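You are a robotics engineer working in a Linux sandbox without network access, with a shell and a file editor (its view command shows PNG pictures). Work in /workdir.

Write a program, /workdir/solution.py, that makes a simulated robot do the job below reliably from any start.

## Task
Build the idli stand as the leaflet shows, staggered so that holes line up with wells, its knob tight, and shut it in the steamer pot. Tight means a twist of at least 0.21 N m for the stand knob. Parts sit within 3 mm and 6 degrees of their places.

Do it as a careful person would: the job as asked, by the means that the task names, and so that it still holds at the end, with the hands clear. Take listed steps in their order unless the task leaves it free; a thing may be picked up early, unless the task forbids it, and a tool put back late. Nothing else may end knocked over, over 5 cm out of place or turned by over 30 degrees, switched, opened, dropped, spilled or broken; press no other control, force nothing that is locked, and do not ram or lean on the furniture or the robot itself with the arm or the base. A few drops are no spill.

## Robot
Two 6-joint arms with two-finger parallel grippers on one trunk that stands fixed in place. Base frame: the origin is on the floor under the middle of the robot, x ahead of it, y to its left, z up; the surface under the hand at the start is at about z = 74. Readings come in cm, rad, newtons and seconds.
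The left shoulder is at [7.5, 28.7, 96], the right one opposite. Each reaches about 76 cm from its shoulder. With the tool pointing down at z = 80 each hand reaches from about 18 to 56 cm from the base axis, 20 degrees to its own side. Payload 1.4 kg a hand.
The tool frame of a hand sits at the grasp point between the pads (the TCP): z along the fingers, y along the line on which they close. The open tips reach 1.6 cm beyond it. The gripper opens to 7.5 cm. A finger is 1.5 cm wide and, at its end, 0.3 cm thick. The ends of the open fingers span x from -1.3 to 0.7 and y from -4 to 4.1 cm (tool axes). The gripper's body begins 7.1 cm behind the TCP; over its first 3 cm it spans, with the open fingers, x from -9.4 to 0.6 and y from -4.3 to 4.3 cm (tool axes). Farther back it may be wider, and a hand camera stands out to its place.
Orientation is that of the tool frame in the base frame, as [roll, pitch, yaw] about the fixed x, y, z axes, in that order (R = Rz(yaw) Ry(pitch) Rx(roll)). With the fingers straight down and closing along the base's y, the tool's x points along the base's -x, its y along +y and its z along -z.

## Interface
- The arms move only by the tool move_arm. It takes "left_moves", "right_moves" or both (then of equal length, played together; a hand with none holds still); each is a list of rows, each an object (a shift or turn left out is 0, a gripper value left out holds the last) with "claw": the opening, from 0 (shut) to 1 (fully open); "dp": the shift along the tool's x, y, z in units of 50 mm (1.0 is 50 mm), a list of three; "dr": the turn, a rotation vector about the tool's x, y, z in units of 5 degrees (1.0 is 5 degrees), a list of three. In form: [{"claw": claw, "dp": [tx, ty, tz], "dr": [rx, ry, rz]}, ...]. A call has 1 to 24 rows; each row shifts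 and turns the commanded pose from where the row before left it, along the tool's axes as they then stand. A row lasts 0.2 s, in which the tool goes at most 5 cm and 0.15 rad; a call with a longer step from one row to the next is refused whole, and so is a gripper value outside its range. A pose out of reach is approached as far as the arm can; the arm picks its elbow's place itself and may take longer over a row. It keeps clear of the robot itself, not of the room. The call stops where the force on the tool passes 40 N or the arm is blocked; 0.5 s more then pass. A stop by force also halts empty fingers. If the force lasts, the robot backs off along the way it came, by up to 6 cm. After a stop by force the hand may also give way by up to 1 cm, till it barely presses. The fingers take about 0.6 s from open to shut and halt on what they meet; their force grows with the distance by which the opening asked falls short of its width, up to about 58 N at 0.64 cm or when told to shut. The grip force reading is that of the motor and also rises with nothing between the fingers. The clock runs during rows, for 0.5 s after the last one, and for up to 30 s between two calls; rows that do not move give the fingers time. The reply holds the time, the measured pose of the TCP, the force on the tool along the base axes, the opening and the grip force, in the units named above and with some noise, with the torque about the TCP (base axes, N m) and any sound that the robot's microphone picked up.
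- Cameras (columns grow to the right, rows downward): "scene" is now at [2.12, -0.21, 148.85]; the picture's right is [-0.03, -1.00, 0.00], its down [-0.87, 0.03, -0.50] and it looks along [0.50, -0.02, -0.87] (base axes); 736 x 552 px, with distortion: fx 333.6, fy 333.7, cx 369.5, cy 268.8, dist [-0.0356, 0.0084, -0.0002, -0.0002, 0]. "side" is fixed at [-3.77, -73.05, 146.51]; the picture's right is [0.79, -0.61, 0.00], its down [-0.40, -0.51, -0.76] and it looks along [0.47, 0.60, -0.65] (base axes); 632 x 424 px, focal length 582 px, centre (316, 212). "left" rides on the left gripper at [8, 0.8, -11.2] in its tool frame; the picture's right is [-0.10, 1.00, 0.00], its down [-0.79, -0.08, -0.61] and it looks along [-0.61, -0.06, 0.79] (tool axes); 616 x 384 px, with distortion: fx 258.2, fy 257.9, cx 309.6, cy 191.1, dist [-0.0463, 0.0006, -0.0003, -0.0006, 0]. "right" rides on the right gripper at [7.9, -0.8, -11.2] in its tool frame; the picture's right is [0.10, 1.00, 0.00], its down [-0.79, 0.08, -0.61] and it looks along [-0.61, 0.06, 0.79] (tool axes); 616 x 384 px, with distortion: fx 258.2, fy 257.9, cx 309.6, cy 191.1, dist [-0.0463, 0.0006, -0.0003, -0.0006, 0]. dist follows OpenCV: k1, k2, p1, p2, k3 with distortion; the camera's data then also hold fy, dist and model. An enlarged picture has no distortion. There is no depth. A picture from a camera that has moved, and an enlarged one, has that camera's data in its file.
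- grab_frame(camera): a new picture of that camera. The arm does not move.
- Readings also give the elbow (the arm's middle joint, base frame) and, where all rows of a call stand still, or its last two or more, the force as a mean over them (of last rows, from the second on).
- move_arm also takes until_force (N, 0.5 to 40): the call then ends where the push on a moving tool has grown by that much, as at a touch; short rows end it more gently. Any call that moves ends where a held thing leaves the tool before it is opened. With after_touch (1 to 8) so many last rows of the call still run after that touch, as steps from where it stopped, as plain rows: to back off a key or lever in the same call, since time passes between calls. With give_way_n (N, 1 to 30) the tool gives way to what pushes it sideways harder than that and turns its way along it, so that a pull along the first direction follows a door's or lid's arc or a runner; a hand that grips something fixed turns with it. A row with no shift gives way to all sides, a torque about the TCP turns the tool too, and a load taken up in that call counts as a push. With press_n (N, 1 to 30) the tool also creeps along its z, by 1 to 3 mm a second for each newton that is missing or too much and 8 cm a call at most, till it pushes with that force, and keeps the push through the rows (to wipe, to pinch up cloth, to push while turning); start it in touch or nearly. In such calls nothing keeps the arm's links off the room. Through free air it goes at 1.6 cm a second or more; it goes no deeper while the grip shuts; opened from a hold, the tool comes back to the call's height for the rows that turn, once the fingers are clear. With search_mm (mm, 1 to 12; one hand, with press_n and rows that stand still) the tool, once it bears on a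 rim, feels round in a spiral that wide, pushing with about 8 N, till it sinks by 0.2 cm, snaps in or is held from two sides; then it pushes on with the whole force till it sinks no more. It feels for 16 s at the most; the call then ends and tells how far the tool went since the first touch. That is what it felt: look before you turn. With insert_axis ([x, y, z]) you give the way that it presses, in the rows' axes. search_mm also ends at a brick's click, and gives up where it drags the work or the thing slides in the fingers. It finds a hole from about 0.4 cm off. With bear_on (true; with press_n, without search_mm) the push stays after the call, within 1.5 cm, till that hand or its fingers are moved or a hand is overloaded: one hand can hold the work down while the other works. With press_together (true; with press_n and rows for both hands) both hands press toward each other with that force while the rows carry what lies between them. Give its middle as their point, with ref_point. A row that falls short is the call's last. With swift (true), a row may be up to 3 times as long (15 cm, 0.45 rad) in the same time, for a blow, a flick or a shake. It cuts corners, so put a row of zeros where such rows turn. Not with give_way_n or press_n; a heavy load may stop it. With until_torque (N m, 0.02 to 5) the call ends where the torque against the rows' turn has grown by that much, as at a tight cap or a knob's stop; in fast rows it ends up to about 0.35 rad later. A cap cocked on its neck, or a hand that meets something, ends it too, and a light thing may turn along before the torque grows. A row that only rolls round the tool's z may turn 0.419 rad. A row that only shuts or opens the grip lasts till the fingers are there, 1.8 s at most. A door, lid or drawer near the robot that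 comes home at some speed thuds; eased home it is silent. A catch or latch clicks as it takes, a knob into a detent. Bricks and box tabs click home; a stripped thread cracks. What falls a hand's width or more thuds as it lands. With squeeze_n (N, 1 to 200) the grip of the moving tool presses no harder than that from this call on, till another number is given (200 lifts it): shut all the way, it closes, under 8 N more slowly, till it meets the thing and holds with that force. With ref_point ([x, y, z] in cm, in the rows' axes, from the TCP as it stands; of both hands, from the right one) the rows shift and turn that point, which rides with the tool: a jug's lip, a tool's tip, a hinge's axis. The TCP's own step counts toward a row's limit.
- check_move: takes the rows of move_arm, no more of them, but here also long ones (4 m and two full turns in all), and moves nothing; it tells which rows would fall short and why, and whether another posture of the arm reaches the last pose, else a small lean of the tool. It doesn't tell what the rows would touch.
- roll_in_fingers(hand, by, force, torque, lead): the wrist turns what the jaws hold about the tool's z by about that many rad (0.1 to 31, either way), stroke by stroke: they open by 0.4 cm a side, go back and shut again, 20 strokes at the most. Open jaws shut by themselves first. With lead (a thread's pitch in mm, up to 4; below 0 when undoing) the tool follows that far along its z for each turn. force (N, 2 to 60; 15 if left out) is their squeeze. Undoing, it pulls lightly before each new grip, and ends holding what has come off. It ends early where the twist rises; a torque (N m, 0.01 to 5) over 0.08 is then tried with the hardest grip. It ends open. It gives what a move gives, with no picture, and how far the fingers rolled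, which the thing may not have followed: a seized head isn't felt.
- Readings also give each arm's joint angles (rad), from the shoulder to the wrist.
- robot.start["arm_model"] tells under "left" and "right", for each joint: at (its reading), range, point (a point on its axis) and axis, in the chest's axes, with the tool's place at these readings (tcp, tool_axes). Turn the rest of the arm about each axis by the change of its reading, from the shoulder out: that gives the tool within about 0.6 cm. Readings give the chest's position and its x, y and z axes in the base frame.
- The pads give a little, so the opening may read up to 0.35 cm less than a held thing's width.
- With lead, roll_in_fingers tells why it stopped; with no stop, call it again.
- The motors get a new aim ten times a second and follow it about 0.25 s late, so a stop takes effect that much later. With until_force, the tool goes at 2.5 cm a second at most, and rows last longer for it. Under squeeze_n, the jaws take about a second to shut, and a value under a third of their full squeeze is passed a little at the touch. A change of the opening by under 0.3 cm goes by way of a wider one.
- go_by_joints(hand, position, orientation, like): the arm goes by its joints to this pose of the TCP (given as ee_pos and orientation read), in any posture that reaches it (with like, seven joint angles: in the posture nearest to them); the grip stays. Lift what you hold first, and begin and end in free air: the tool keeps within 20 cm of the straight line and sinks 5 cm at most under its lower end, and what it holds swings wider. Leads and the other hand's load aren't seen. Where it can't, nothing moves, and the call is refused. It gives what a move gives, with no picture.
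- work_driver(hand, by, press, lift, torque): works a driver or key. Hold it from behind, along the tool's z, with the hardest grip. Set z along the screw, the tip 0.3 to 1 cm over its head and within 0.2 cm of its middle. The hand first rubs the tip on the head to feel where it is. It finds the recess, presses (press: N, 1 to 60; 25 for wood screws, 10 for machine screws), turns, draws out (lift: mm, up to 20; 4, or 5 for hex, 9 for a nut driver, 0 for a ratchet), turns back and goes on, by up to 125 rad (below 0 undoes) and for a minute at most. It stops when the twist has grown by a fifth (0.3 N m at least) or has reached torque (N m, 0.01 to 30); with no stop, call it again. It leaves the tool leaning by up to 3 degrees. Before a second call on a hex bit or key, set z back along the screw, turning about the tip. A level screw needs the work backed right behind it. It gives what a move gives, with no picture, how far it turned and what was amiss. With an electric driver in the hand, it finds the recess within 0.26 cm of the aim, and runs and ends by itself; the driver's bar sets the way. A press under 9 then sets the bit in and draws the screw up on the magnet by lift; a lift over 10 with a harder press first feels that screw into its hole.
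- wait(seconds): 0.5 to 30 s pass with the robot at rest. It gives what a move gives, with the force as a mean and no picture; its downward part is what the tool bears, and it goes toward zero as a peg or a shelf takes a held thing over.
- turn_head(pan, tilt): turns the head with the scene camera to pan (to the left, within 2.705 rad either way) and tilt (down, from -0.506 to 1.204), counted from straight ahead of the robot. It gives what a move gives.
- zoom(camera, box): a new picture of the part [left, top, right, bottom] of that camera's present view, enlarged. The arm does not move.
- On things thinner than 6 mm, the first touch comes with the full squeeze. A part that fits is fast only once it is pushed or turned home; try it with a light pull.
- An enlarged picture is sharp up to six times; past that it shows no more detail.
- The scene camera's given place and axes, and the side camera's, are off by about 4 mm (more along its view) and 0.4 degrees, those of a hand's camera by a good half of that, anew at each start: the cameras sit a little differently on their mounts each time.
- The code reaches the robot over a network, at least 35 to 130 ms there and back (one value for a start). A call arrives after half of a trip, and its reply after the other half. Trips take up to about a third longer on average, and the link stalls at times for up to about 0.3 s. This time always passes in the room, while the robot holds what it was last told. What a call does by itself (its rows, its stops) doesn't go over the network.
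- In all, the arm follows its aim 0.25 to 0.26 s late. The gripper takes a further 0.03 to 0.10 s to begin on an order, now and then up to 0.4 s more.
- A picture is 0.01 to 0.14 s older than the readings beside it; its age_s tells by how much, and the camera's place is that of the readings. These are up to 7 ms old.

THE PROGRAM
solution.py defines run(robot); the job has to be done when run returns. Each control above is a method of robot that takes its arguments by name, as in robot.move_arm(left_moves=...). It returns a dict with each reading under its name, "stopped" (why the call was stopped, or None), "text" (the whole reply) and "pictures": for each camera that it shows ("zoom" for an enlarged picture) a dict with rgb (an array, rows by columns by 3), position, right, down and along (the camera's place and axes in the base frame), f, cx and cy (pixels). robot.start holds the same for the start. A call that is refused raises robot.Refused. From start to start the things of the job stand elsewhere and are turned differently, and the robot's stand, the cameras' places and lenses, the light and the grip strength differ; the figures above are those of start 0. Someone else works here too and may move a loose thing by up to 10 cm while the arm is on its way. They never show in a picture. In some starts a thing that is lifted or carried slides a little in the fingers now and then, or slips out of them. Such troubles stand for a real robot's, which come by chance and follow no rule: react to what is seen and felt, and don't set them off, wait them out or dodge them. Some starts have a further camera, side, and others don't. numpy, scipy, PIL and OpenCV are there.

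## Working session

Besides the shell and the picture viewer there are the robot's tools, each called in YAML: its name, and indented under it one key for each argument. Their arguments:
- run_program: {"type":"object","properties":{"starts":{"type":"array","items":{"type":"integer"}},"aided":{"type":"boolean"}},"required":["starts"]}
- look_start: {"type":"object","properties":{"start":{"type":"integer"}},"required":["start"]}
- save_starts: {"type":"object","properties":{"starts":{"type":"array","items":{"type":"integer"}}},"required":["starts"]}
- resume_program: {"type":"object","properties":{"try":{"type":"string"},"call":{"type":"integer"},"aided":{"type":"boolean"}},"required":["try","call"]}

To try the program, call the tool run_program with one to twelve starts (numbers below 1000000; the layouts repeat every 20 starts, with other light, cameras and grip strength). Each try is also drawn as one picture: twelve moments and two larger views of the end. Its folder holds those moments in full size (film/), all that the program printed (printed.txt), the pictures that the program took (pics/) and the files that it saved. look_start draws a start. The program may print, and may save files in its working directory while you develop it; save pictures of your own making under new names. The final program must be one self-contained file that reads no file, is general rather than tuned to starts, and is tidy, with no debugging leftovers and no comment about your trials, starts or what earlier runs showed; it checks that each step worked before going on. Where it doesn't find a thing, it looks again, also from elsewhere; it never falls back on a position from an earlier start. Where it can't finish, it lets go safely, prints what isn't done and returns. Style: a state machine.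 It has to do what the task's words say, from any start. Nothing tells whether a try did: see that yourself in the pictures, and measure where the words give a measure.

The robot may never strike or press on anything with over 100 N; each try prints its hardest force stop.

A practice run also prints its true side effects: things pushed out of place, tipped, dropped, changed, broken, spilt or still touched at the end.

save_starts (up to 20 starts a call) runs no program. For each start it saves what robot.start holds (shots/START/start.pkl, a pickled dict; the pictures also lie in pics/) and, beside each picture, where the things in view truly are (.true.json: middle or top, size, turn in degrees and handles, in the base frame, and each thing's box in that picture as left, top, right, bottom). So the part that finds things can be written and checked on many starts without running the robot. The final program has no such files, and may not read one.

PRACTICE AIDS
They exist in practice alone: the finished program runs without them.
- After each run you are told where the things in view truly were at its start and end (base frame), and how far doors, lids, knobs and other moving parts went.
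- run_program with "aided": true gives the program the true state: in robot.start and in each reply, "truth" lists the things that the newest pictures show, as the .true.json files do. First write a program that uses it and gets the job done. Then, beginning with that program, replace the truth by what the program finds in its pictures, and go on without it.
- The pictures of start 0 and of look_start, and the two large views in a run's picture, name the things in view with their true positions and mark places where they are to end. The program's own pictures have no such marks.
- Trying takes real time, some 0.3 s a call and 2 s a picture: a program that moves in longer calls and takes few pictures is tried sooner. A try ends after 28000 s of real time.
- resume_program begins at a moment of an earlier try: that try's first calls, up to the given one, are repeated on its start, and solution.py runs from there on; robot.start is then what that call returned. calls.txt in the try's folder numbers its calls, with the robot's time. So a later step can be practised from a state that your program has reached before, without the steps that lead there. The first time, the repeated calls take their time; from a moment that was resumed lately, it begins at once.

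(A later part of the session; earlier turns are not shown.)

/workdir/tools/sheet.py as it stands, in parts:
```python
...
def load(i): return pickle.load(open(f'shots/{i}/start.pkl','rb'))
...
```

View /workdir/v/sheet0.png

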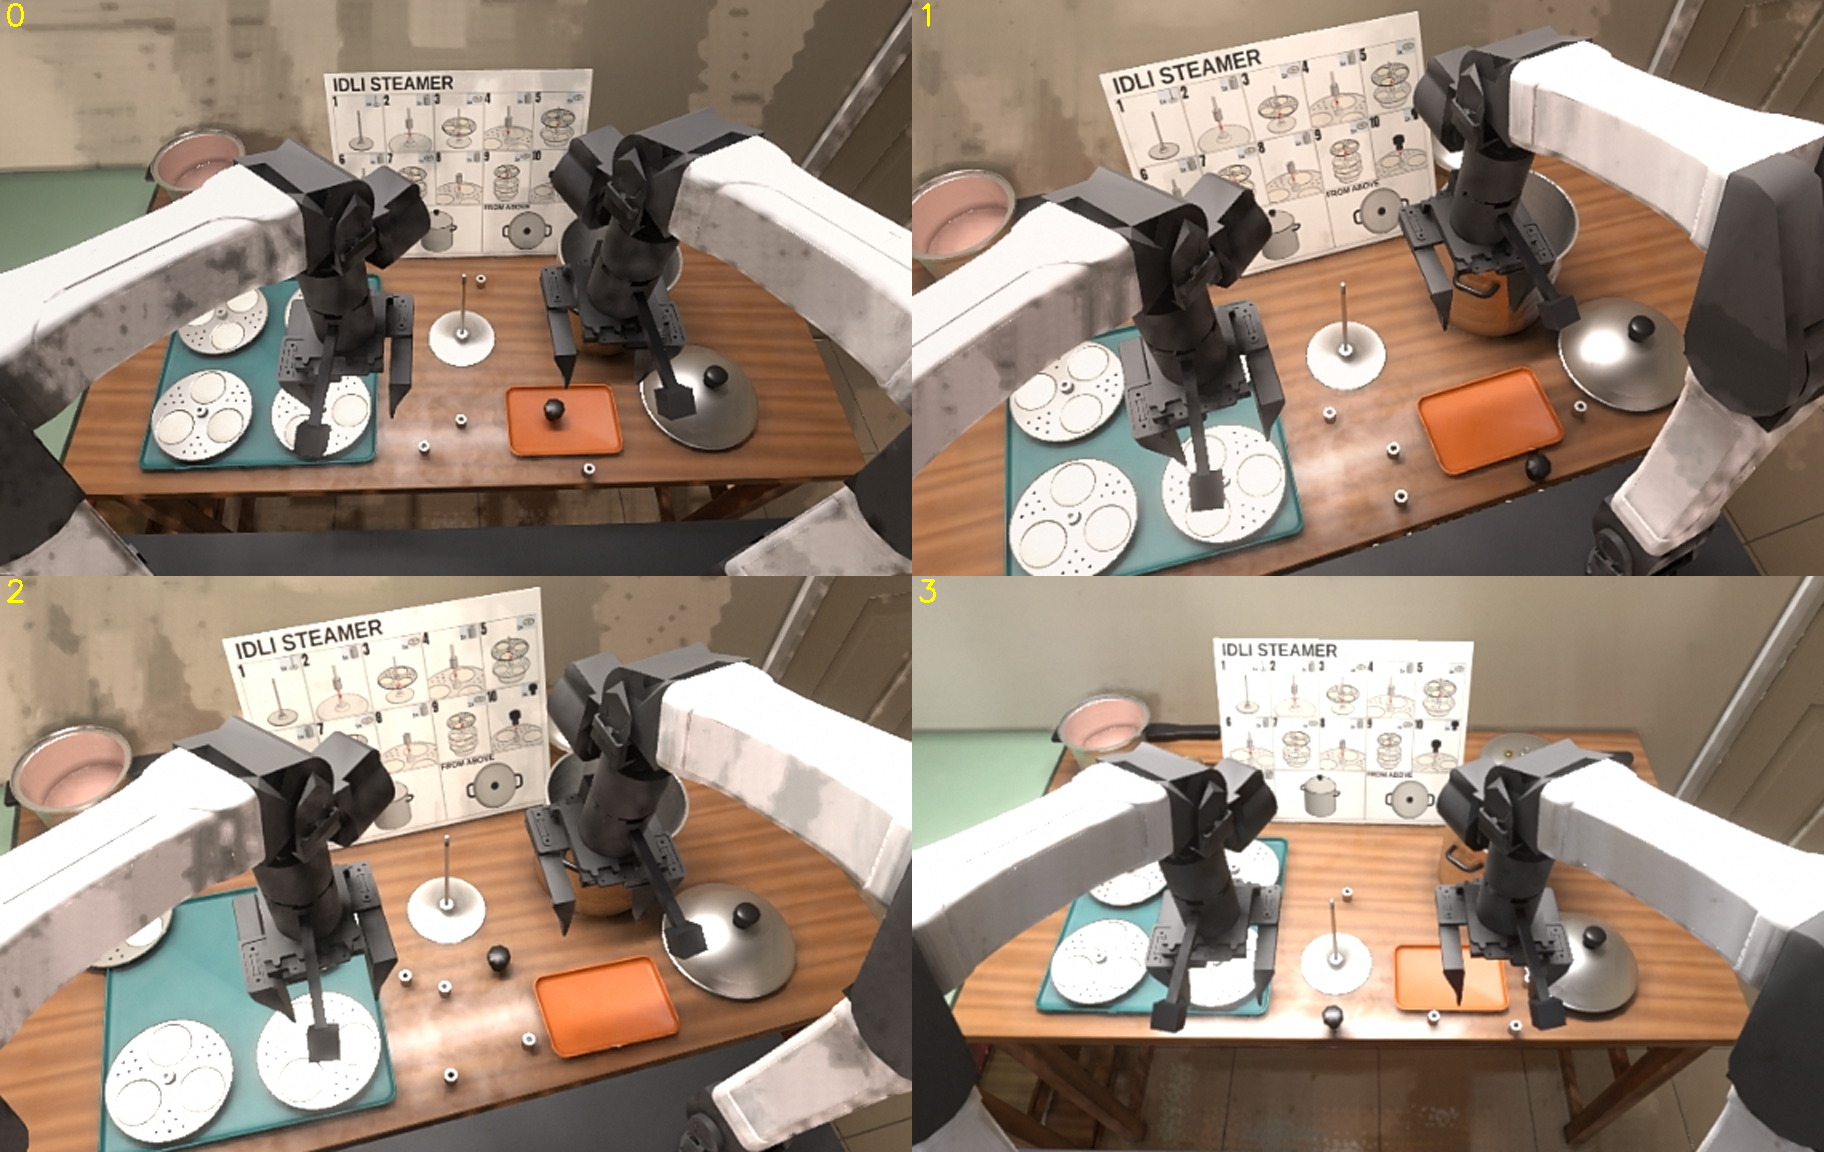

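View /workdir/v/sheet4.png

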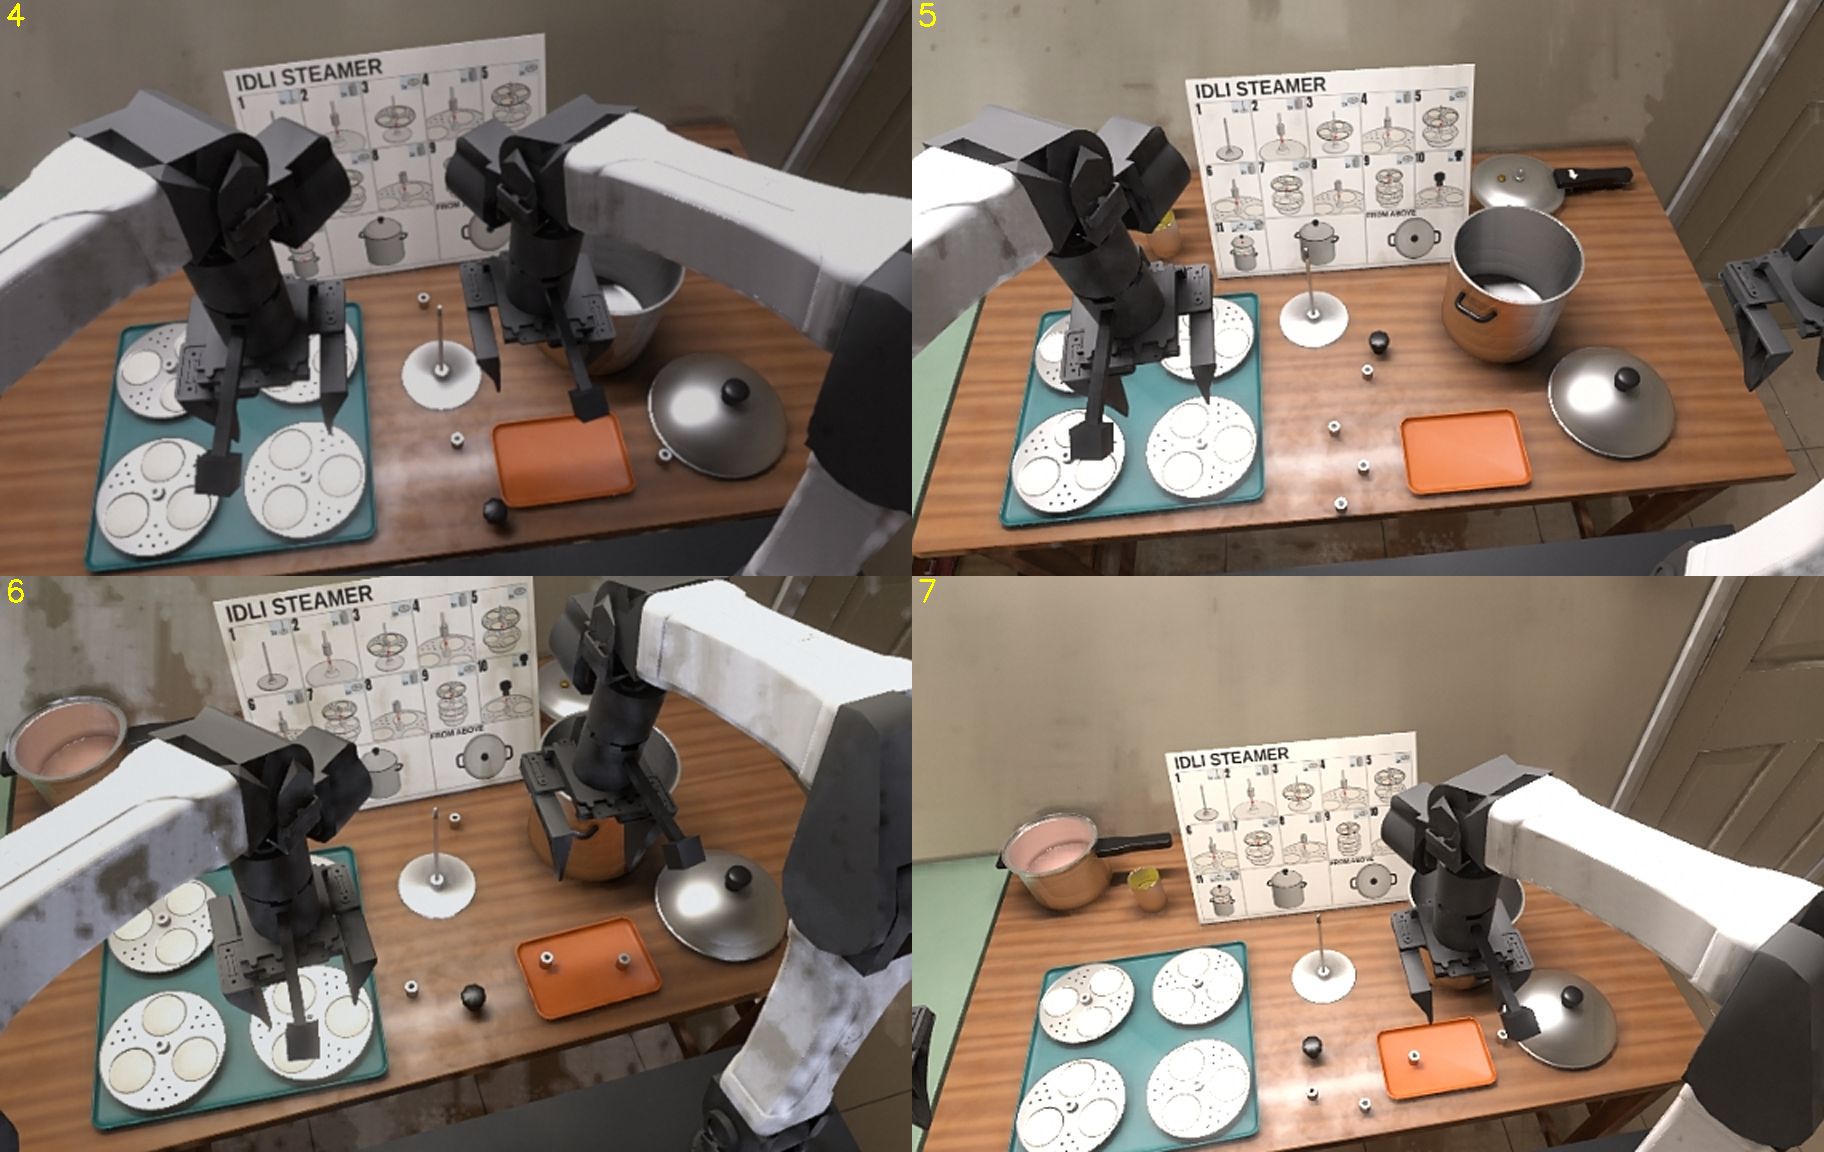

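```bash
cd /workdir; cat > solution.py <<'E'
import numpy as np, cv2, pickle
from scipy.spatial.transform import Rotation as Rot
def proj(p,X):
    d=np.asarray(X,float)-p['position']; x=d@p['right']/(d@p['along']); y=d@p['down']/(d@p['along'])
    if 'dist' in p:
        r=x*x+y*y; k=1+p['dist'][0]*r+p['dist'][1]*r*r; x*=k;y*=k
    return p['cx']+p['f']*x, p['cy']+p['f']*y
def run(robot):
    s=robot.start
    print(s.get('truth'))
    r=robot.go_by_joints(hand='left',position=[20,48,105],orientation=[np.pi,0,np.pi]); print(r['text'])
    r=robot.go_by_joints(hand='right',position=[20,-52,105],orientation=[np.pi,0,np.pi]); print(r['text'])
    r=robot.grab_frame(camera='scene'); print(r['text']); print(r.keys())
    p=r['pictures']['scene']
    T=r['truth']
    def z(cam,p,X,h,w=None):
        u,v=proj(p,X); w=w or h
        r=robot.zoom(camera=cam,box=[int(u-w),int(v-h),int(u+w),int(v+h)])
        print(r['text'],{a:(b if a!='rgb' else b.shape) for a,b in r['pictures']['zoom'].items()})
    robot.zoom(camera='scene',box=[255,70,450,220])
    robot.zoom(camera='scene',box=[255,90,355,175])
    robot.zoom(camera='scene',box=[345,85,445,170])
    robot.zoom(camera='scene',box=[265,150,375,220])
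    things=T['things'] if isinstance(T,dict) else T
    seen=set()
    for t in things:
        if t['name'] in seen or 'tray' in t['name']: continue
        seen.add(t['name'])
        z('scene',p,t['centre'],45,60)
        if 'side' in s['pictures']: z('side',s['pictures']['side'],t['centre'],45,60)
E
```

```text
(no output)
```

run_program:
  starts: [5]
  aided: true

```text
start 5: the program crashed; ended at 0 s after 1 calls; force stops 0; side effects: none; picture: runs/002_start5/film.png
truly, at the start (base frame, cm): idli stand middle [57.0, 2.0, 82.1], turned 177.0 degrees; spacer sleeve middle [26.0, -0.1, 75.0], turned -138.0 degrees; idli plate middle [35.6, 36.6, 75.5], turned -88.0 degrees; spacer sleeve middle [31.0, -3.5, 75.0], turned -76.0 degrees; idli plate middle [36.1, 18.5, 75.5], turned -63.0 degrees; spacer sleeve middle [37.1, 0.1, 75.0], turned -104.0 degrees; idli plate middle [53.7, 37.0, 75.5], turned -128.0 degrees; spacer sleeve middle [45.8, -5.5, 75.0], turned 112.0 degrees; idli plate middle [54.2, 19.0, 75.5], turned -78.0 degrees; steamer pot middle [54.7, -27.0, 81.8], turned -45.0 degrees; steamer lid middle [38.2, -40.5, 77.8], turned -90.0 degrees; stand knob middle [50.3, -7.7, 75.6], turned 82.0 degrees; teal tray middle [44.9, 27.8, 74.5], turned -88.0 degrees; orange tray middle [32.3, -17.6, 74.5], turned -90.0 degrees
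truly, at the end (base frame, cm): idli stand middle [57.0, 2.0, 82.1], turned 177.0 degrees; spacer sleeve middle [26.0, -0.1, 75.0], turned -138.0 degrees; idli plate middle [35.6, 36.6, 75.5], turned -88.0 degrees; spacer sleeve middle [31.0, -3.5, 75.0], turned -76.0 degrees; idli plate middle [36.1, 18.5, 75.5], turned -63.0 degrees; spacer sleeve middle [37.1, 0.1, 75.0], turned -104.0 degrees; idli plate middle [53.7, 37.0, 75.5], turned -128.0 degrees; spacer sleeve middle [45.8, -5.5, 75.0], turned 112.0 degrees; idli plate middle [54.2, 19.0, 75.5], turned -78.0 degrees; steamer pot middle [54.7, -27.0, 81.8], turned -45.0 degrees; steamer lid middle [38.2, -40.5, 77.8], turned -90.0 degrees; stand knob middle [50.3, -7.7, 75.6], turned 82.0 degrees; teal tray middle [44.9, 27.8, 74.5], turned -88.0 degrees; orange tray middle [32.3, -17.6, 74.5], turned -90.0 degrees
d', 'centre': [57.0, 2.0, 82.1], 'size': [11.2, 11.2, 16.3], 'yaw': 177.0, 'tilt': 0, 'foot_top_z': [74.0, 90.3]}, {'name': 'spacer sleeve', 'centre': [26.0, -0.1, 75.0], 'size': [1.6, 1.6, 2.0], 'yaw': -138.0, 'tilt': 0, 'foot_top_z': [74.0, 76.0]}, {'name': 'idli plate', 'centre': [35.6, 36.6, 75.5], 'size': [15.3, 15.3, 2.3], 'yaw': -88.0, 'tilt': 0, 'foot_top_z': [74.4, 76.7]}, {'name': 'spacer sleeve', 'centre': [31.0, -3.5, 75.0], 'size': [1.6, 1.6, 2.0], 'yaw': -76.0, 'tilt': 0, 'foot_top_z': [74.0, 76.0]}, {'name': 'idli plate', 'centre': [36.1, 18.5, 75.5], 'size': [15.3, 15.3, 2.3], 'yaw': -63.0, 'tilt': 0, 'foot_top_z': [74.4, 76.7]}, {'name': 'spacer sleeve', 'centre': [37.1, 0.1, 75.0], 'size': [1.6, 1.6, 2.0], 'yaw': -104.0, 'tilt': 0, 'foot_top_z': [74.0, 76.0]}, {'name': 'idli plate', 'centre': [53.7, 37.0, 75.5], 'size': [15.3, 15.3, 2.3], 'yaw': -128.0, 'tilt': 0, 'foot_top_z':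 [74.4, 76.7]}, {'name': 'spacer sleeve', 'centre': [45.8, -5.5, 75.0], 'size': [1.6, 1.6, 2.0], 'yaw': 112.0, 'tilt': 0, 'foot_top_z': [74.0, 76.0]}, {'name': 'idli plate', 'centre': [54.2, 19.0, 75.5], 'size': [15.3, 15.3, 2.3], 'yaw': -78.0, 'tilt': 0, 'foot_top_z': [74.4, 76.7]}, {'name': 'steamer pot', 'centre': [54.7, -27.0, 81.8], 'size': [23.9, 18.2, 15.5], 'yaw': -45.0, 'tilt': 0, 'foot_top_z': [74.0, 89.5]}, {'name': 'steamer lid', 'centre': [38.2, -40.5, 77.8], 'size': [18.2, 18.2, 7.7], 'yaw': -90.0, 'tilt': 0, 'foot_top_z': [74.0, 81.7]}, {'name': 'stand knob', 'centre': [50.3, -7.7, 75.6], 'size': [3.0, 3.0, 3.3], 'yaw': 82.0, 'tilt': 0, 'foot_top_z': [74.0, 77.3]}, {'name': 'teal tray', 'centre': [44.9, 27.8, 74.5], 'size': [35.0, 35.0, 1.1], 'yaw': -88.0, 'tilt': 0, 'foot_top_z': [74.0, 75.1]}, {'name': 'orange tray', 'centre': [32.3, -17.6, 74.5], 'size': [17.0, 11.5, 1.1], 'yaw': -90.0, 'tilt': 0, 'foot_top_z': [74.0, 75.1]}]
Traceback (most recent call last):
  File "solution.py", line 11, in run
    r=robot.go_by_joints(hand='left',position=[20,48,105],orientation=[np.pi,0,np.pi]); print(r['text'])
Refused: it found no way there; nothing moved
```

```bash
cd /workdir; cat > tools/kin.py <<'E'
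import numpy as np, pickle
from scipy.spatial.transform import Rotation as Rot
s=pickle.load(open('/workdir/shots/0/start.pkl','rb'))
AM=s['arm_model']; CH=np.array(s['chest position'])
def fk(hand,q,pts=False):
    m=AM[hand]; R=np.eye(3); t=np.zeros(3); P=[];A=[]
    for i in range(7):
        a=np.array(m['axis'][i]); p=np.array(m['point'][i])
        P.append(R@p+t+CH); A.append(R@a)
        if not a.any(): continue
        Ri=Rot.from_rotvec(a/np.linalg.norm(a)*(q[i]-m['at'][i])).as_matrix()
        t=R@(p-Ri@p)+t; R=R@Ri
    T=R@np.array(m['tcp'])+t+CH; RR=R@np.array(m['tool_axes']).T
    return (T,RR,np.array(P),np.array(A)) if pts else (T,RR)
if __name__=='__main__':
    np.set_printoptions(precision=2,suppress=True)
    for h in ['left','right']:
        for q in ([0,0,0,np.pi/2,0,np.pi/2,0],[0,0,0,np.pi/2,np.pi/2,np.pi/2,0],[0,0,0,0,0,np.pi/2,0]):
            T,R,P,A=fk(h,q,True); print(h,q); print(T); print(R); print(P); print(A)
    for i in range(1,5):
        s2=pickle.load(open(f'/workdir/shots/{i}/start.pkl','rb'))
        print(fk('left',s2['left_joint angles'])[0],s2['left_ee_pos'],s2['chest position'])
E
python3 tools/kin.py
```

```text
left [0, 0, 0, 1.5707963267948966, 0, 1.5707963267948966, 0]
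[ 56.53  30.01 124.  ]
[[-0. -0.  1.]
 [ 0.  1.  0.]
 [-1. -0. -0.]]
[[  6.01  30.01  91.92]
 [  8.01  30.01  96.01]
 [  8.01  30.01  96.01]
 [  8.01  30.01 122.41]
 [ 32.51  30.01 128.41]
 [ 39.91  30.01 132.36]
 [ 43.44  30.01 128.41]]
[[ 0.  0. -1.]
 [ 0.  1.  0.]
 [ 0.  0.  0.]
 [ 0.  1. -0.]
 [ 0.  1. -0.]
 [ 0. -0.  1.]
 [-1. -0.  0.]]
left [0, 0, 0, 1.5707963267948966, 1.5707963267948966, 1.5707963267948966, 0]
[ 28.1   30.01 104.38]
[[-1.  0. -0.]
 [ 0.  1.  0.]
 [ 0.  0. -1.]]
[[  6.01  30.01  91.92]
 [  8.01  30.01  96.01]
 [  8.01  30.01  96.01]
 [  8.01  30.01 122.41]
 [ 32.51  30.01 128.41]
 [ 36.47  30.01 121.  ]
 [ 32.51  30.01 117.48]]
[[ 0.  0. -1.]
 [ 0.  1.  0.]
 [ 0.  0.  0.]
 [ 0.  1. -0.]
 [ 0.  1. -0.]
 [ 1. -0. -0.]
 [ 0. -0.  1.]]
left [0, 0, 0, 0, 0, 1.5707963267948966, 0]
[  6.42  30.01 170.93]
[[ 1.  0.  0.]
 [-0.  1.  0.]
 [-0. -0.  1.]]
[[  6.01  30.01  91.92]
 [  8.01  30.01  96.01]
 [  8.01  30.01  96.01]
 [  8.01  30.01 122.41]
 [  2.01  30.01 146.9 ]
 [ -1.94  30.01 154.31]
 [  2.01  30.01 157.83]]
[[ 0.  0. -1.]
 [ 0.  1.  0.]
 [ 0.  0.  0.]
 [ 0.  1. -0.]
 [ 0.  1. -0.]
 [-1.  0.  0.]
 [-0. -0. -1.]]
right [0, 0, 0, 1.5707963267948966, 0, 1.5707963267948966, 0]
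[ 56.53 -29.99 124.01]
[[ 0.  0.  1.]
 [ 0.  1. -0.]
 [-1.  0.  0.]]
[[  6.01 -29.99  91.92]
 [  8.01 -29.99  96.01]
 [  8.01 -29.99  96.01]
 [  8.01 -29.99 122.41]
 [ 32.5  -29.99 128.41]
 [ 39.9  -29.99 132.37]
 [ 43.43 -30.   128.41]]
[[ 0.  0.  1.]
 [-0.  1.  0.]
 [ 0.  0.  0.]
 [-0.  1. -0.]
 [-0.  1.  0.]
 [ 0.  0. -1.]
 [ 1. -0.  0.]]
right [0, 0, 0, 1.5707963267948966, 1.5707963267948966, 1.5707963267948966, 0]
[ 28.1  -29.99 104.38]
[[-1.  0.  0.]
 [ 0.  1. -0.]
 [-0. -0. -1.]]
[[  6.01 -29.99  91.92]
 [  8.01 -29.99  96.01]
 [  8.01 -29.99  96.01]
 [  8.01 -29.99 122.41]
 [ 32.5  -29.99 128.41]
 [ 36.46 -29.99 121.01]
 [ 32.51 -30.   117.48]]
[[ 0.  0.  1.]
 [-0.  1.  0.]
 [ 0.  0.  0.]
 [-0.  1. -0.]
 [-0.  1.  0.]
 [-1. -0. -0.]
 [ 0. -0. -1.]]
right [0, 0, 0, 0, 0, 1.5707963267948966, 0]
[  6.4  -29.99 170.93]
[[ 1. -0. -0.]
 [ 0.  1. -0.]
 [ 0.  0.  1.]]
[[  6.01 -29.99  91.92]
 [  8.01 -29.99  96.01]
 [  8.01 -29.99  96.01]
 [  8.01 -29.99 122.41]
 [  2.   -29.99 146.9 ]
 [ -1.95 -29.99 154.3 ]
 [  2.   -30.   157.83]]
[[ 0.  0.  1.]
 [-0.  1.  0.]
 [ 0.  0.  0.]
 [-0.  1. -0.]
 [-0.  1.  0.]
 [ 1.  0.  0.]
 [-0. -0.  1.]]
[27.11  3.08 96.21] [27.17, 3.07, 96.21] [0.0, -0.01, 96.01]
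[27.27  1.97 96.25] [27.29, 1.98, 96.24] [-0.0, 0.01, 95.99]
[30.2  14.34 96.17] [30.23, 14.38, 96.13] [0.0, -0.0, 96.01]
[ 25.39  10.21 102.3 ] [25.34, 10.21, 102.25] [0.01, -0.01, 96.01]
```

```bash
cd /workdir; cat > tools/explib.py <<'E'
import numpy as np, cv2, pickle
from scipy.spatial.transform import Rotation as Rot
np.set_printoptions(precision=2,suppress=True,linewidth=200)
def proj(p,X):
    d=np.asarray(X,float)-p['position']; x=d@p['right']/(d@p['along']); y=d@p['down']/(d@p['along'])
    if 'dist' in p:
        r=x*x+y*y; k=1+p['dist'][0]*r+p['dist'][1]*r*r; x*=k;y*=k
    return p['cx']+p['f']*x, p['cy']+p['f']*y
def pose(r,h): return np.array(r[h+'_ee_pos']),Rot.from_euler('xyz',r[h+'_orientation']).as_matrix()
def tool(az,tilt,roll=0):
    return Rot.from_euler('z',az,degrees=True).as_matrix()@Rot.from_euler('y',-tilt,degrees=True).as_matrix()@np.diag([-1.,1,-1])@Rot.from_euler('z',roll,degrees=True).as_matrix()
def rows(p0,R0,p1,R1,step=3.0,turn=0.12,claw=None):
    w=Rot.from_matrix(R0.T@R1).as_rotvec(); d=np.asarray(p1,float)-p0
    n=max(1,int(np.ceil(max(np.linalg.norm(d)/step,np.linalg.norm(w)/turn))))
    out=[];R=R0
    for i in range(n):
        row={'dp':(R.T@d/n/5).tolist(),'dr':(np.degrees(w)/n/5).tolist()}
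        if claw is not None: row['claw']=claw
        out.append(row); R=R@Rot.from_rotvec(w/n).as_matrix()
    return out
class X:
    def __init__(s,robot):
        s.robot=robot; s.r=robot.start; s.cmd={h:pose(s.r,h) for h in('left','right')}
    def show(s,h,tag=''):
        p,R=pose(s.r,h); c=s.cmd[h]
        print(tag,'t',s.r['time'],h,p,'err',p-c[0],np.degrees(Rot.from_matrix(R@c[1].T).as_rotvec()),'F',s.r[h+'_force'],'T',s.r[h+'_wrist_torque'],'w',s.r[h+'_gripper_width'],s.r[h+'_finger_force'],'q',s.r[h+'_joint angles'],s.r['stopped'])
    def go(s,h,p,R=None,step=3.0,claw=None,tag='',**kw):
        R=s.cmd[h][1] if R is None else R
        rs=rows(*s.cmd[h],p,R,step,claw=claw)
        for i in range(0,len(rs),24):
            s.r=s.robot.move_arm(**{h+'_moves':rs[i:i+24]},**kw)
            if s.r['stopped']: break
        s.cmd[h]=(np.array(p,float),R); s.show(h,tag)
        return s.r
    def pic(s,cam):
        s.r=s.robot.grab_frame(camera=cam); return s.r['pictures'][cam]
    def zoom(s,cam,p,P,h,w=None):
        u,v=proj(p,P); w=w or h
        s.r=s.robot.zoom(camera=cam,box=[int(u-w),int(v-h),int(u+w),int(v+h)])
        return s.r['pictures']['zoom']
E
cat > tools/e1.py <<'E'
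def run(robot):
    x=X(robot); s=robot.start
    r=x.go('left',[20,48,100],tool(45,20)); print(r['text']); print(r.keys(), r['pictures'].keys())
    for i in range(3):
        x.r=robot.move_arm(left_moves=[{'dp':[0,0,0]}]); x.show('left','still')
    for i in range(6):
        x.go('left',x.cmd['left'][0]+[0.1,0,0],tag='tiny')
    x.go('right',[20,-52,100],tool(-45,20))
    p=x.pic('scene'); print(x.r['text'])
    things=x.r['truth']
    for b in ([255,70,450,220],[255,90,355,175],[345,85,445,170],[265,150,375,220]):
        r=robot.zoom(camera='scene',box=b)
        print(r['text'],{a:(b if a!='rgb' else b.shape) for a,b in r['pictures']['zoom'].items()})
    seen=set()
    for t in things:
        if t['name'] in seen or 'tray' in t['name'] or 'leaf' in t['name']: continue
        seen.add(t['name'])
        x.zoom('scene',p,t['centre'],45,60)
        try: x.zoom('side',s['pictures']['side'],t['centre'],45,60)
        except robot.Refused as e: print(e)
E
cat tools/explib.py tools/e1.py > solution.py
```

```text
(no output)
```

run_program:
  starts: [5]
  aided: true

```text
start 5: the program ran to its end; ended at 13 s after 28 calls; force stops 0; side effects: none; picture: runs/003_start5/film.png
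truly, at the start (base frame, cm): idli stand middle [57.0, 2.0, 82.1], turned 177.0 degrees; spacer sleeve middle [26.0, -0.1, 75.0], turned -138.0 degrees; idli plate middle [35.6, 36.6, 75.5], turned -88.0 degrees; spacer sleeve middle [31.0, -3.5, 75.0], turned -76.0 degrees; idli plate middle [36.1, 18.5, 75.5], turned -63.0 degrees; spacer sleeve middle [37.1, 0.1, 75.0], turned -104.0 degrees; idli plate middle [53.7, 37.0, 75.5], turned -128.0 degrees; spacer sleeve middle [45.8, -5.5, 75.0], turned 112.0 degrees; idli plate middle [54.2, 19.0, 75.5], turned -78.0 degrees; steamer pot middle [54.7, -27.0, 81.8], turned -45.0 degrees; steamer lid middle [38.2, -40.5, 77.8], turned -90.0 degrees; stand knob middle [50.3, -7.7, 75.6], turned 82.0 degrees; teal tray middle [44.9, 27.8, 74.5], turned -88.0 degrees; orange tray middle [32.3, -17.6, 74.5], turned -90.0 degrees
truly, at the end (base frame, cm): idli stand middle [57.0, 2.0, 82.1], turned 177.0 degrees; spacer sleeve middle [26.0, -0.1, 75.0], turned -138.0 degrees; idli plate middle [35.6, 36.6, 75.5], turned -88.0 degrees; spacer sleeve middle [31.0, -3.5, 75.0], turned -76.0 degrees; idli plate middle [36.1, 18.5, 75.5], turned -63.0 degrees; spacer sleeve middle [37.1, 0.1, 75.0], turned -104.0 degrees; idli plate middle [53.7, 37.0, 75.5], turned -128.0 degrees; spacer sleeve middle [45.8, -5.5, 75.0], turned 112.0 degrees; idli plate middle [54.2, 19.0, 75.5], turned -78.0 degrees; steamer pot middle [54.7, -27.0, 81.8], turned -45.0 degrees; steamer lid middle [38.2, -40.5, 77.8], turned -90.0 degrees; stand knob middle [50.3, -7.7, 75.6], turned 82.0 degrees; teal tray middle [44.9, 27.8, 74.5], turned -88.0 degrees
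025, 1.098, 1.527, -0.126] None
tiny t 6.0 left [20.05 47.89 99.83] err [-0.05 -0.11 -0.17] [-0.02  0.14 -0.24] F [-1.8, -0.2, -2.0] T [-0.03, 0.05, -0.04] w 7.49 0.2 q [-0.913, -0.321, 0.0, 2.019, 1.1, 1.527, -0.126] None
tiny t 6.8 left [20.12 47.98 99.91] err [-0.08 -0.02 -0.09] [ 0.14 -0.02 -0.24] F [-0.8, 2.8, 1.2] T [-0.04, 0.01, -0.07] w 7.49 0.1 q [-0.913, -0.319, 0.0, 2.014, 1.1, 1.527, -0.124] None
tiny t 7.6 left [20.17 47.97 99.9 ] err [-0.13 -0.03 -0.1 ] [-0.03 -0.02 -0.34] F [-1.0, -0.1, -2.0] T [0.0, 0.03, 0.0] w 7.49 0.1 q [-0.911, -0.318, 0.0, 2.012, 1.1, 1.527, -0.122] None
tiny t 8.3 left [20.26 47.92 99.88] err [-0.14 -0.08 -0.12] [-0.03 -0.02 -0.34] F [-2.5, 1.3, -0.6] T [-0.06, 0.03, -0.07] w 7.49 0.0 q [-0.908, -0.316, 0.0, 2.012, 1.1, 1.527, -0.119] None
tiny t 9.1 left [20.39 47.84 99.86] err [-0.11 -0.16 -0.14] [-0.1  -0.02 -0.19] F [-1.0, -0.2, -1.1] T [-0.02, 0.0, -0.03] w 7.49 0.0 q [-0.902, -0.314, 0.0, 2.011, 1.1, 1.527, -0.113] None
tiny t 9.8 left [20.46 47.93 99.96] err [-0.14 -0.07 -0.04] [-0.06 -0.06 -0.19] F [-1.5, -0.2, -0.9] T [0.0, 0.0, -0.05] w 7.49 0.1 q [-0.901, -0.311, 0.0, 2.005, 1.1, 1.527, -0.113] None
 t 12.0 right [ 20.09 -52.12  99.94] err [ 0.09 -0.12 -0.06] [0.07 0.5  0.57] F [1.7, -2.0, 1.7] T [0.02, 0.09, 0.03] w 7.52 0.1 q [-1.014, -0.18, 0.0, 1.908, 1.082, 1.496, -0.227] None
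taken
3.61 times; it has an f, cx and cy of its own {'position': array([  2.22,  -0.65, 148.97]), 'right': array([-0.09, -1.  ,  0.  ]), 'down': array([-0.85,  0.08, -0.52]), 'along': array([ 0.51, -0.05, -0.86]), 'f': 1306.6, 'cx': 430.2, 'cy': 726.5, 'age_s': 0.03, 'rgb': (550, 736, 3)}
6.34 times; it has an f, cx and cy of its own {'position': array([  2.22,  -0.64, 148.97]), 'right': array([-0.09, -1.  ,  0.  ]), 'down': array([-0.85,  0.08, -0.52]), 'along': array([ 0.51, -0.05, -0.86]), 'f': 2296.2, 'cx': 781.3, 'cy': 1146.5, 'age_s': 0.024, 'rgb': (550, 736, 3)}
6.36 times; it has an f, cx and cy of its own {'position': array([  2.22,  -0.64, 148.97]), 'right': array([-0.09, -1.  ,  0.  ]), 'down': array([-0.85,  0.08, -0.52]), 'along': array([ 0.51, -0.05, -0.86]), 'f': 2303.0, 'cx': 203.7, 'cy': 1180.5, 'age_s': 0.041, 'rgb': (550, 736, 3)}
6.65 times; it has an f, cx and cy of its own {'position': array([  2.22,  -0.64, 148.97]), 'right': array([-0.09, -1.  ,  0.  ]), 'down': array([-0.85,  0.08, -0.52]), 'along': array([ 0.51, -0.05, -0.86]), 'f': 2407.8, 'cx': 699.3, 'cy': 834.8, 'age_s': 0.024, 'rgb': (550, 736, 3)}
```

```bash
cd /workdir; ls runs/003_start5 runs/003_start5/pics | head -80; head -c 3500 runs/003_start5/printed.txt; cat runs/003_start5/calls.txt | cut -c1-200
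```

```text
runs/003_start5:
calls.txt
film
film.png
pics
printed.txt
solution.py

runs/003_start5/pics:
000_left.json
000_left.png
000_right.json
000_right.png
000_scene.json
000_scene.png
000_side.json
000_side.png
014_scene.json
014_scene.png
015_zoom.json
015_zoom.png
016_zoom.json
016_zoom.png
017_zoom.json
017_zoom.png
018_zoom.json
018_zoom.png
019_zoom.json
019_zoom.png
020_zoom.json
020_zoom.png
021_zoom.json
021_zoom.png
022_zoom.json
022_zoom.png
023_zoom.json
023_zoom.png
024_zoom.json
024_zoom.png
025_zoom.json
025_zoom.png
026_zoom.json
026_zoom.png
027_zoom.json
027_zoom.png
028_zoom.json
028_zoom.png
029_zoom.json
029_zoom.png
030_zoom.json
030_zoom.png
 t 3.0 left [19.94 47.81 99.8 ] err [-0.06 -0.19 -0.2 ] [ 0.14 -0.02 -0.19] F [0.1, -2.5, -2.8] T [0.03, 0.01, 0.08] w 7.49 0.0 q [-0.915, -0.328, 0.0, 2.025, 1.098, 1.527, -0.124] None
time: 3.0
left_ee_pos: [19.94, 47.81, 99.8]
left_orientation: [3.14, 0.351, -2.36]
left_force: [0.1, -2.5, -2.8]
left_wrist_torque: [0.03, 0.01, 0.08]
left_gripper_width: 7.49
left_finger_force: 0.0
left_joint angles: [-0.915, -0.328, 0.0, 2.025, 1.098, 1.527, -0.124]
left_elbow: [2.25, 24.85, 120.95]
right_ee_pos: [26.88, -45.27, 100.71]
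right_orientation: [-3.128, 0.005, 3.14]
right_force: [-0.2, 0.8, 0.7]
right_wrist_torque: [0.01, 0.02, 0.01]
right_gripper_width: 7.52
right_finger_force: 0.1
right_joint angles: [-0.538, 0.082, 0.0, 1.63, 1.417, 1.58, -0.536]
right_elbow: [9.56, -32.16, 122.35]
left joints allow a turn about the tool's z of: [2.094, -2.269]
chest position: [0.01, -0.01, 95.99]
chest axes: [[1.0, 0.0, 0.0], [0.0, 1.0, 0.0], [0.0, 0.0, 1.0]]
head pan, tilt: [-0.094, 1.03]
dict_keys(['stopped', 'text', 'time', 'left_ee_pos', 'left_orientation', 'left_force', 'left_wrist_torque', 'left_gripper_width', 'left_finger_force', 'left_joint angles', 'left_elbow', 'right_ee_pos', 'right_orientation', 'right_force', 'right_wrist_torque', 'right_gripper_width', 'right_finger_force', 'right_joint angles', 'right_elbow', "left joints allow a turn about the tool's z of", 'chest position', 'chest axes', 'head pan, tilt', 'truth', 'pictures']) dict_keys([])
still t 3.7 left [19.9  47.86 99.81] err [-0.1  -0.14 -0.19] [ 0.14 -0.02 -0.07] F [-0.4, -1.8, -0.3] T [0.0, 0.05, 0.07] w 7.49 0.0 q [-0.918, -0.328, 0.0, 2.025, 1.098, 1.527, -0.126] None
still t 4.5 left [19.9  47.86 99.81] err [-0.1  -0.14 -0.19] [ 0.14 -0.02 -0.07] F [0.2, -1.8, -1.0] T [0.0, 0.04, 0.01] w 7.49 0.0 q [-0.918, -0.328, 0.0, 2.025, 1.098, 1.527, -0.126] None
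still t 5.3 left [19.9  47.86 99.81] err [-0.1  -0.14 -0.19] [ 0.14 -0.02 -0.07] F [0.7, -2.2, -0.6] T [-0.03, 0.03, 0.03] w 7.49 0.1 q [-0.918, -0.328, 0.0, 2.025, 1.098, 1.527, -0.126] None
tiny t 6.0 left [20.05 47.89 99.83] err [-0.05 -0.11 -0.17] [-0.02  0.14 -0.24] F [-1.8, -0.2, -2.0] T [-0.03, 0.05, -0.04] w 7.49 0.2 q [-0.913, -0.321, 0.0, 2.019, 1.1, 1.527, -0.126] None
tiny t 6.8 left [20.12 47.98 99.91] err [-0.08 -0.02 -0.09] [ 0.14 -0.02 -0.24] F [-0.8, 2.8, 1.2] T [-0.04, 0.01, -0.07] w 7.49 0.1 q [-0.913, -0.319, 0.0, 2.014, 1.1, 1.527, -0.124] None
tiny t 7.6 left [20.17 47.97 99.9 ] err [-0.13 -0.03 -0.1 ] [-0.03 -0.02 -0.34] F [-1.0, -0.1, -2.0] T [0.0, 0.03, 0.0] w 7.49 0.1 q [-0.911, -0.318, 0.0, 2.012, 1.1, 1.527, -0.122] None
tiny t 8.3 left [20.26 47.92 99.88] err [-0.14 -0.08 -0.12] [-0.03 -0.02 -0.34] F [-2.5, 1.3, -0.6] T [-0.06, 0.03, -0.07] w 7.49 0.0 q [-0.908, -0.316, 0.0, 2.012, 1.1, 1.527, -0.119] None
tiny t 9.1 left [20.39 47.84 99.86] err [-0.11 -0.16 -0.14] [-0.1  -0.02 -0.19] F [-1.0, -0.2, -1.1] T [-0.02, 0.0, -0.03] w 7.49 0.0 q [-0.902, -0.314, 0.0, 2.011, 1.1, 1.527, -0.113] None
tiny t 9.8 left [20.46 47.93 99.96] err [-0.14 -0.07 -0.04] [-0.06 -0.06 -0.19] F [-1.5, -0.2, -0.9] T [0.0, 0.0, -0.05] w 7.49 0.1 q [-0.901, -0.311, 0.0, 2.005, 1.1, 1.527, -0.113] None
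 t 12.0 right [ 20.09 -52.12  99.94] err [ 0.09 -0.12 -0.06] [0.07 0.5  0.57] F [1.7, -2.0, 1.7] T [0.02, 0.09, 0.03] w 7.52 0.1 q [-1.014, -0.18, 0.0, 1.908, 1.082, 1.496, -0.227] None
taken
3.61 times; it has an f, cx and cy of its own {'position': array([  2.22,  -0.65, 148.97]), 'right': array([-0.09, -1.  ,  0.  ]), 'dow1 3.0 s move_arm
2 3.7 s move_arm
3 4.5 s move_arm
4 5.3 s move_arm
5 6.0 s move_arm
6 6.8 s move_arm
7 7.6 s move_arm
8 8.3 s move_arm
9 9.1 s move_arm
10 9.8 s move_arm
11 12.0 s move_arm
12 12.1 s grab_frame
13 12.1 s zoom
14 12.2 s zoom
15 12.2 s zoom
16 12.3 s zoom
17 12.3 s zoom
18 12.4 s zoom
19 12.4 s zoom
20 12.5 s zoom
21 12.6 s zoom
22 12.6 s zoom
23 12.7 s zoom
24 12.7 s zoom
25 12.8 s zoom
26 12.8 s zoom
27 12.9 s zoom
28 13.0 s zoom
```

View /workdir/runs/003_start5/pics/015_zoom.png

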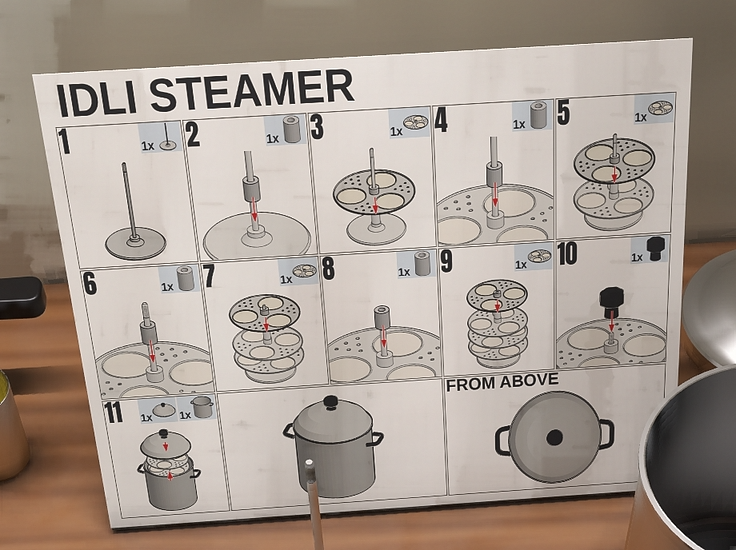

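```bash
cd /workdir; cat > tools/tile.py <<'E'
import sys,cv2,numpy as np,glob
# usage: tile.py out cols width files...
out,cols,w=sys.argv[1],int(sys.argv[2]),int(sys.argv[3]); ims=[]
for f in sys.argv[4:]:
    im=cv2.imread(f); s=w/im.shape[1]
    im=cv2.resize(im,None,fx=s,fy=s,interpolation=cv2.INTER_AREA if s<1 else cv2.INTER_CUBIC)
    cv2.putText(im,f.split('/')[-1][:-4],(4,16),0,0.5,(0,255,255),1); ims.append(im)
rows=[]
for i in range(0,len(ims),cols):
    g=ims[i:i+cols]; h=max(a.shape[0] for a in g); R=np.zeros((h,w*cols,3),np.uint8)
    for j,a in enumerate(g): R[:a.shape[0],j*w:j*w+min(w,a.shape[1])]=a[:,:w]
    rows.append(R)
cv2.imwrite(out,np.vstack(rows))
E
P=runs/003_start5/pics; python3 tools/tile.py v/a.png 2 900 $P/016_zoom.png $P/017_zoom.png $P/018_zoom.png $P/014_scene.png; python3 tools/tile.py v/b.png 3 620 $P/019_zoom.png $P/02[0-4]_zoom.png;  python3 tools/tile.py v/c.png 3 620 $P/02[5-9]_zoom.png $P/030_zoom.png
```

```text
(no output)
```

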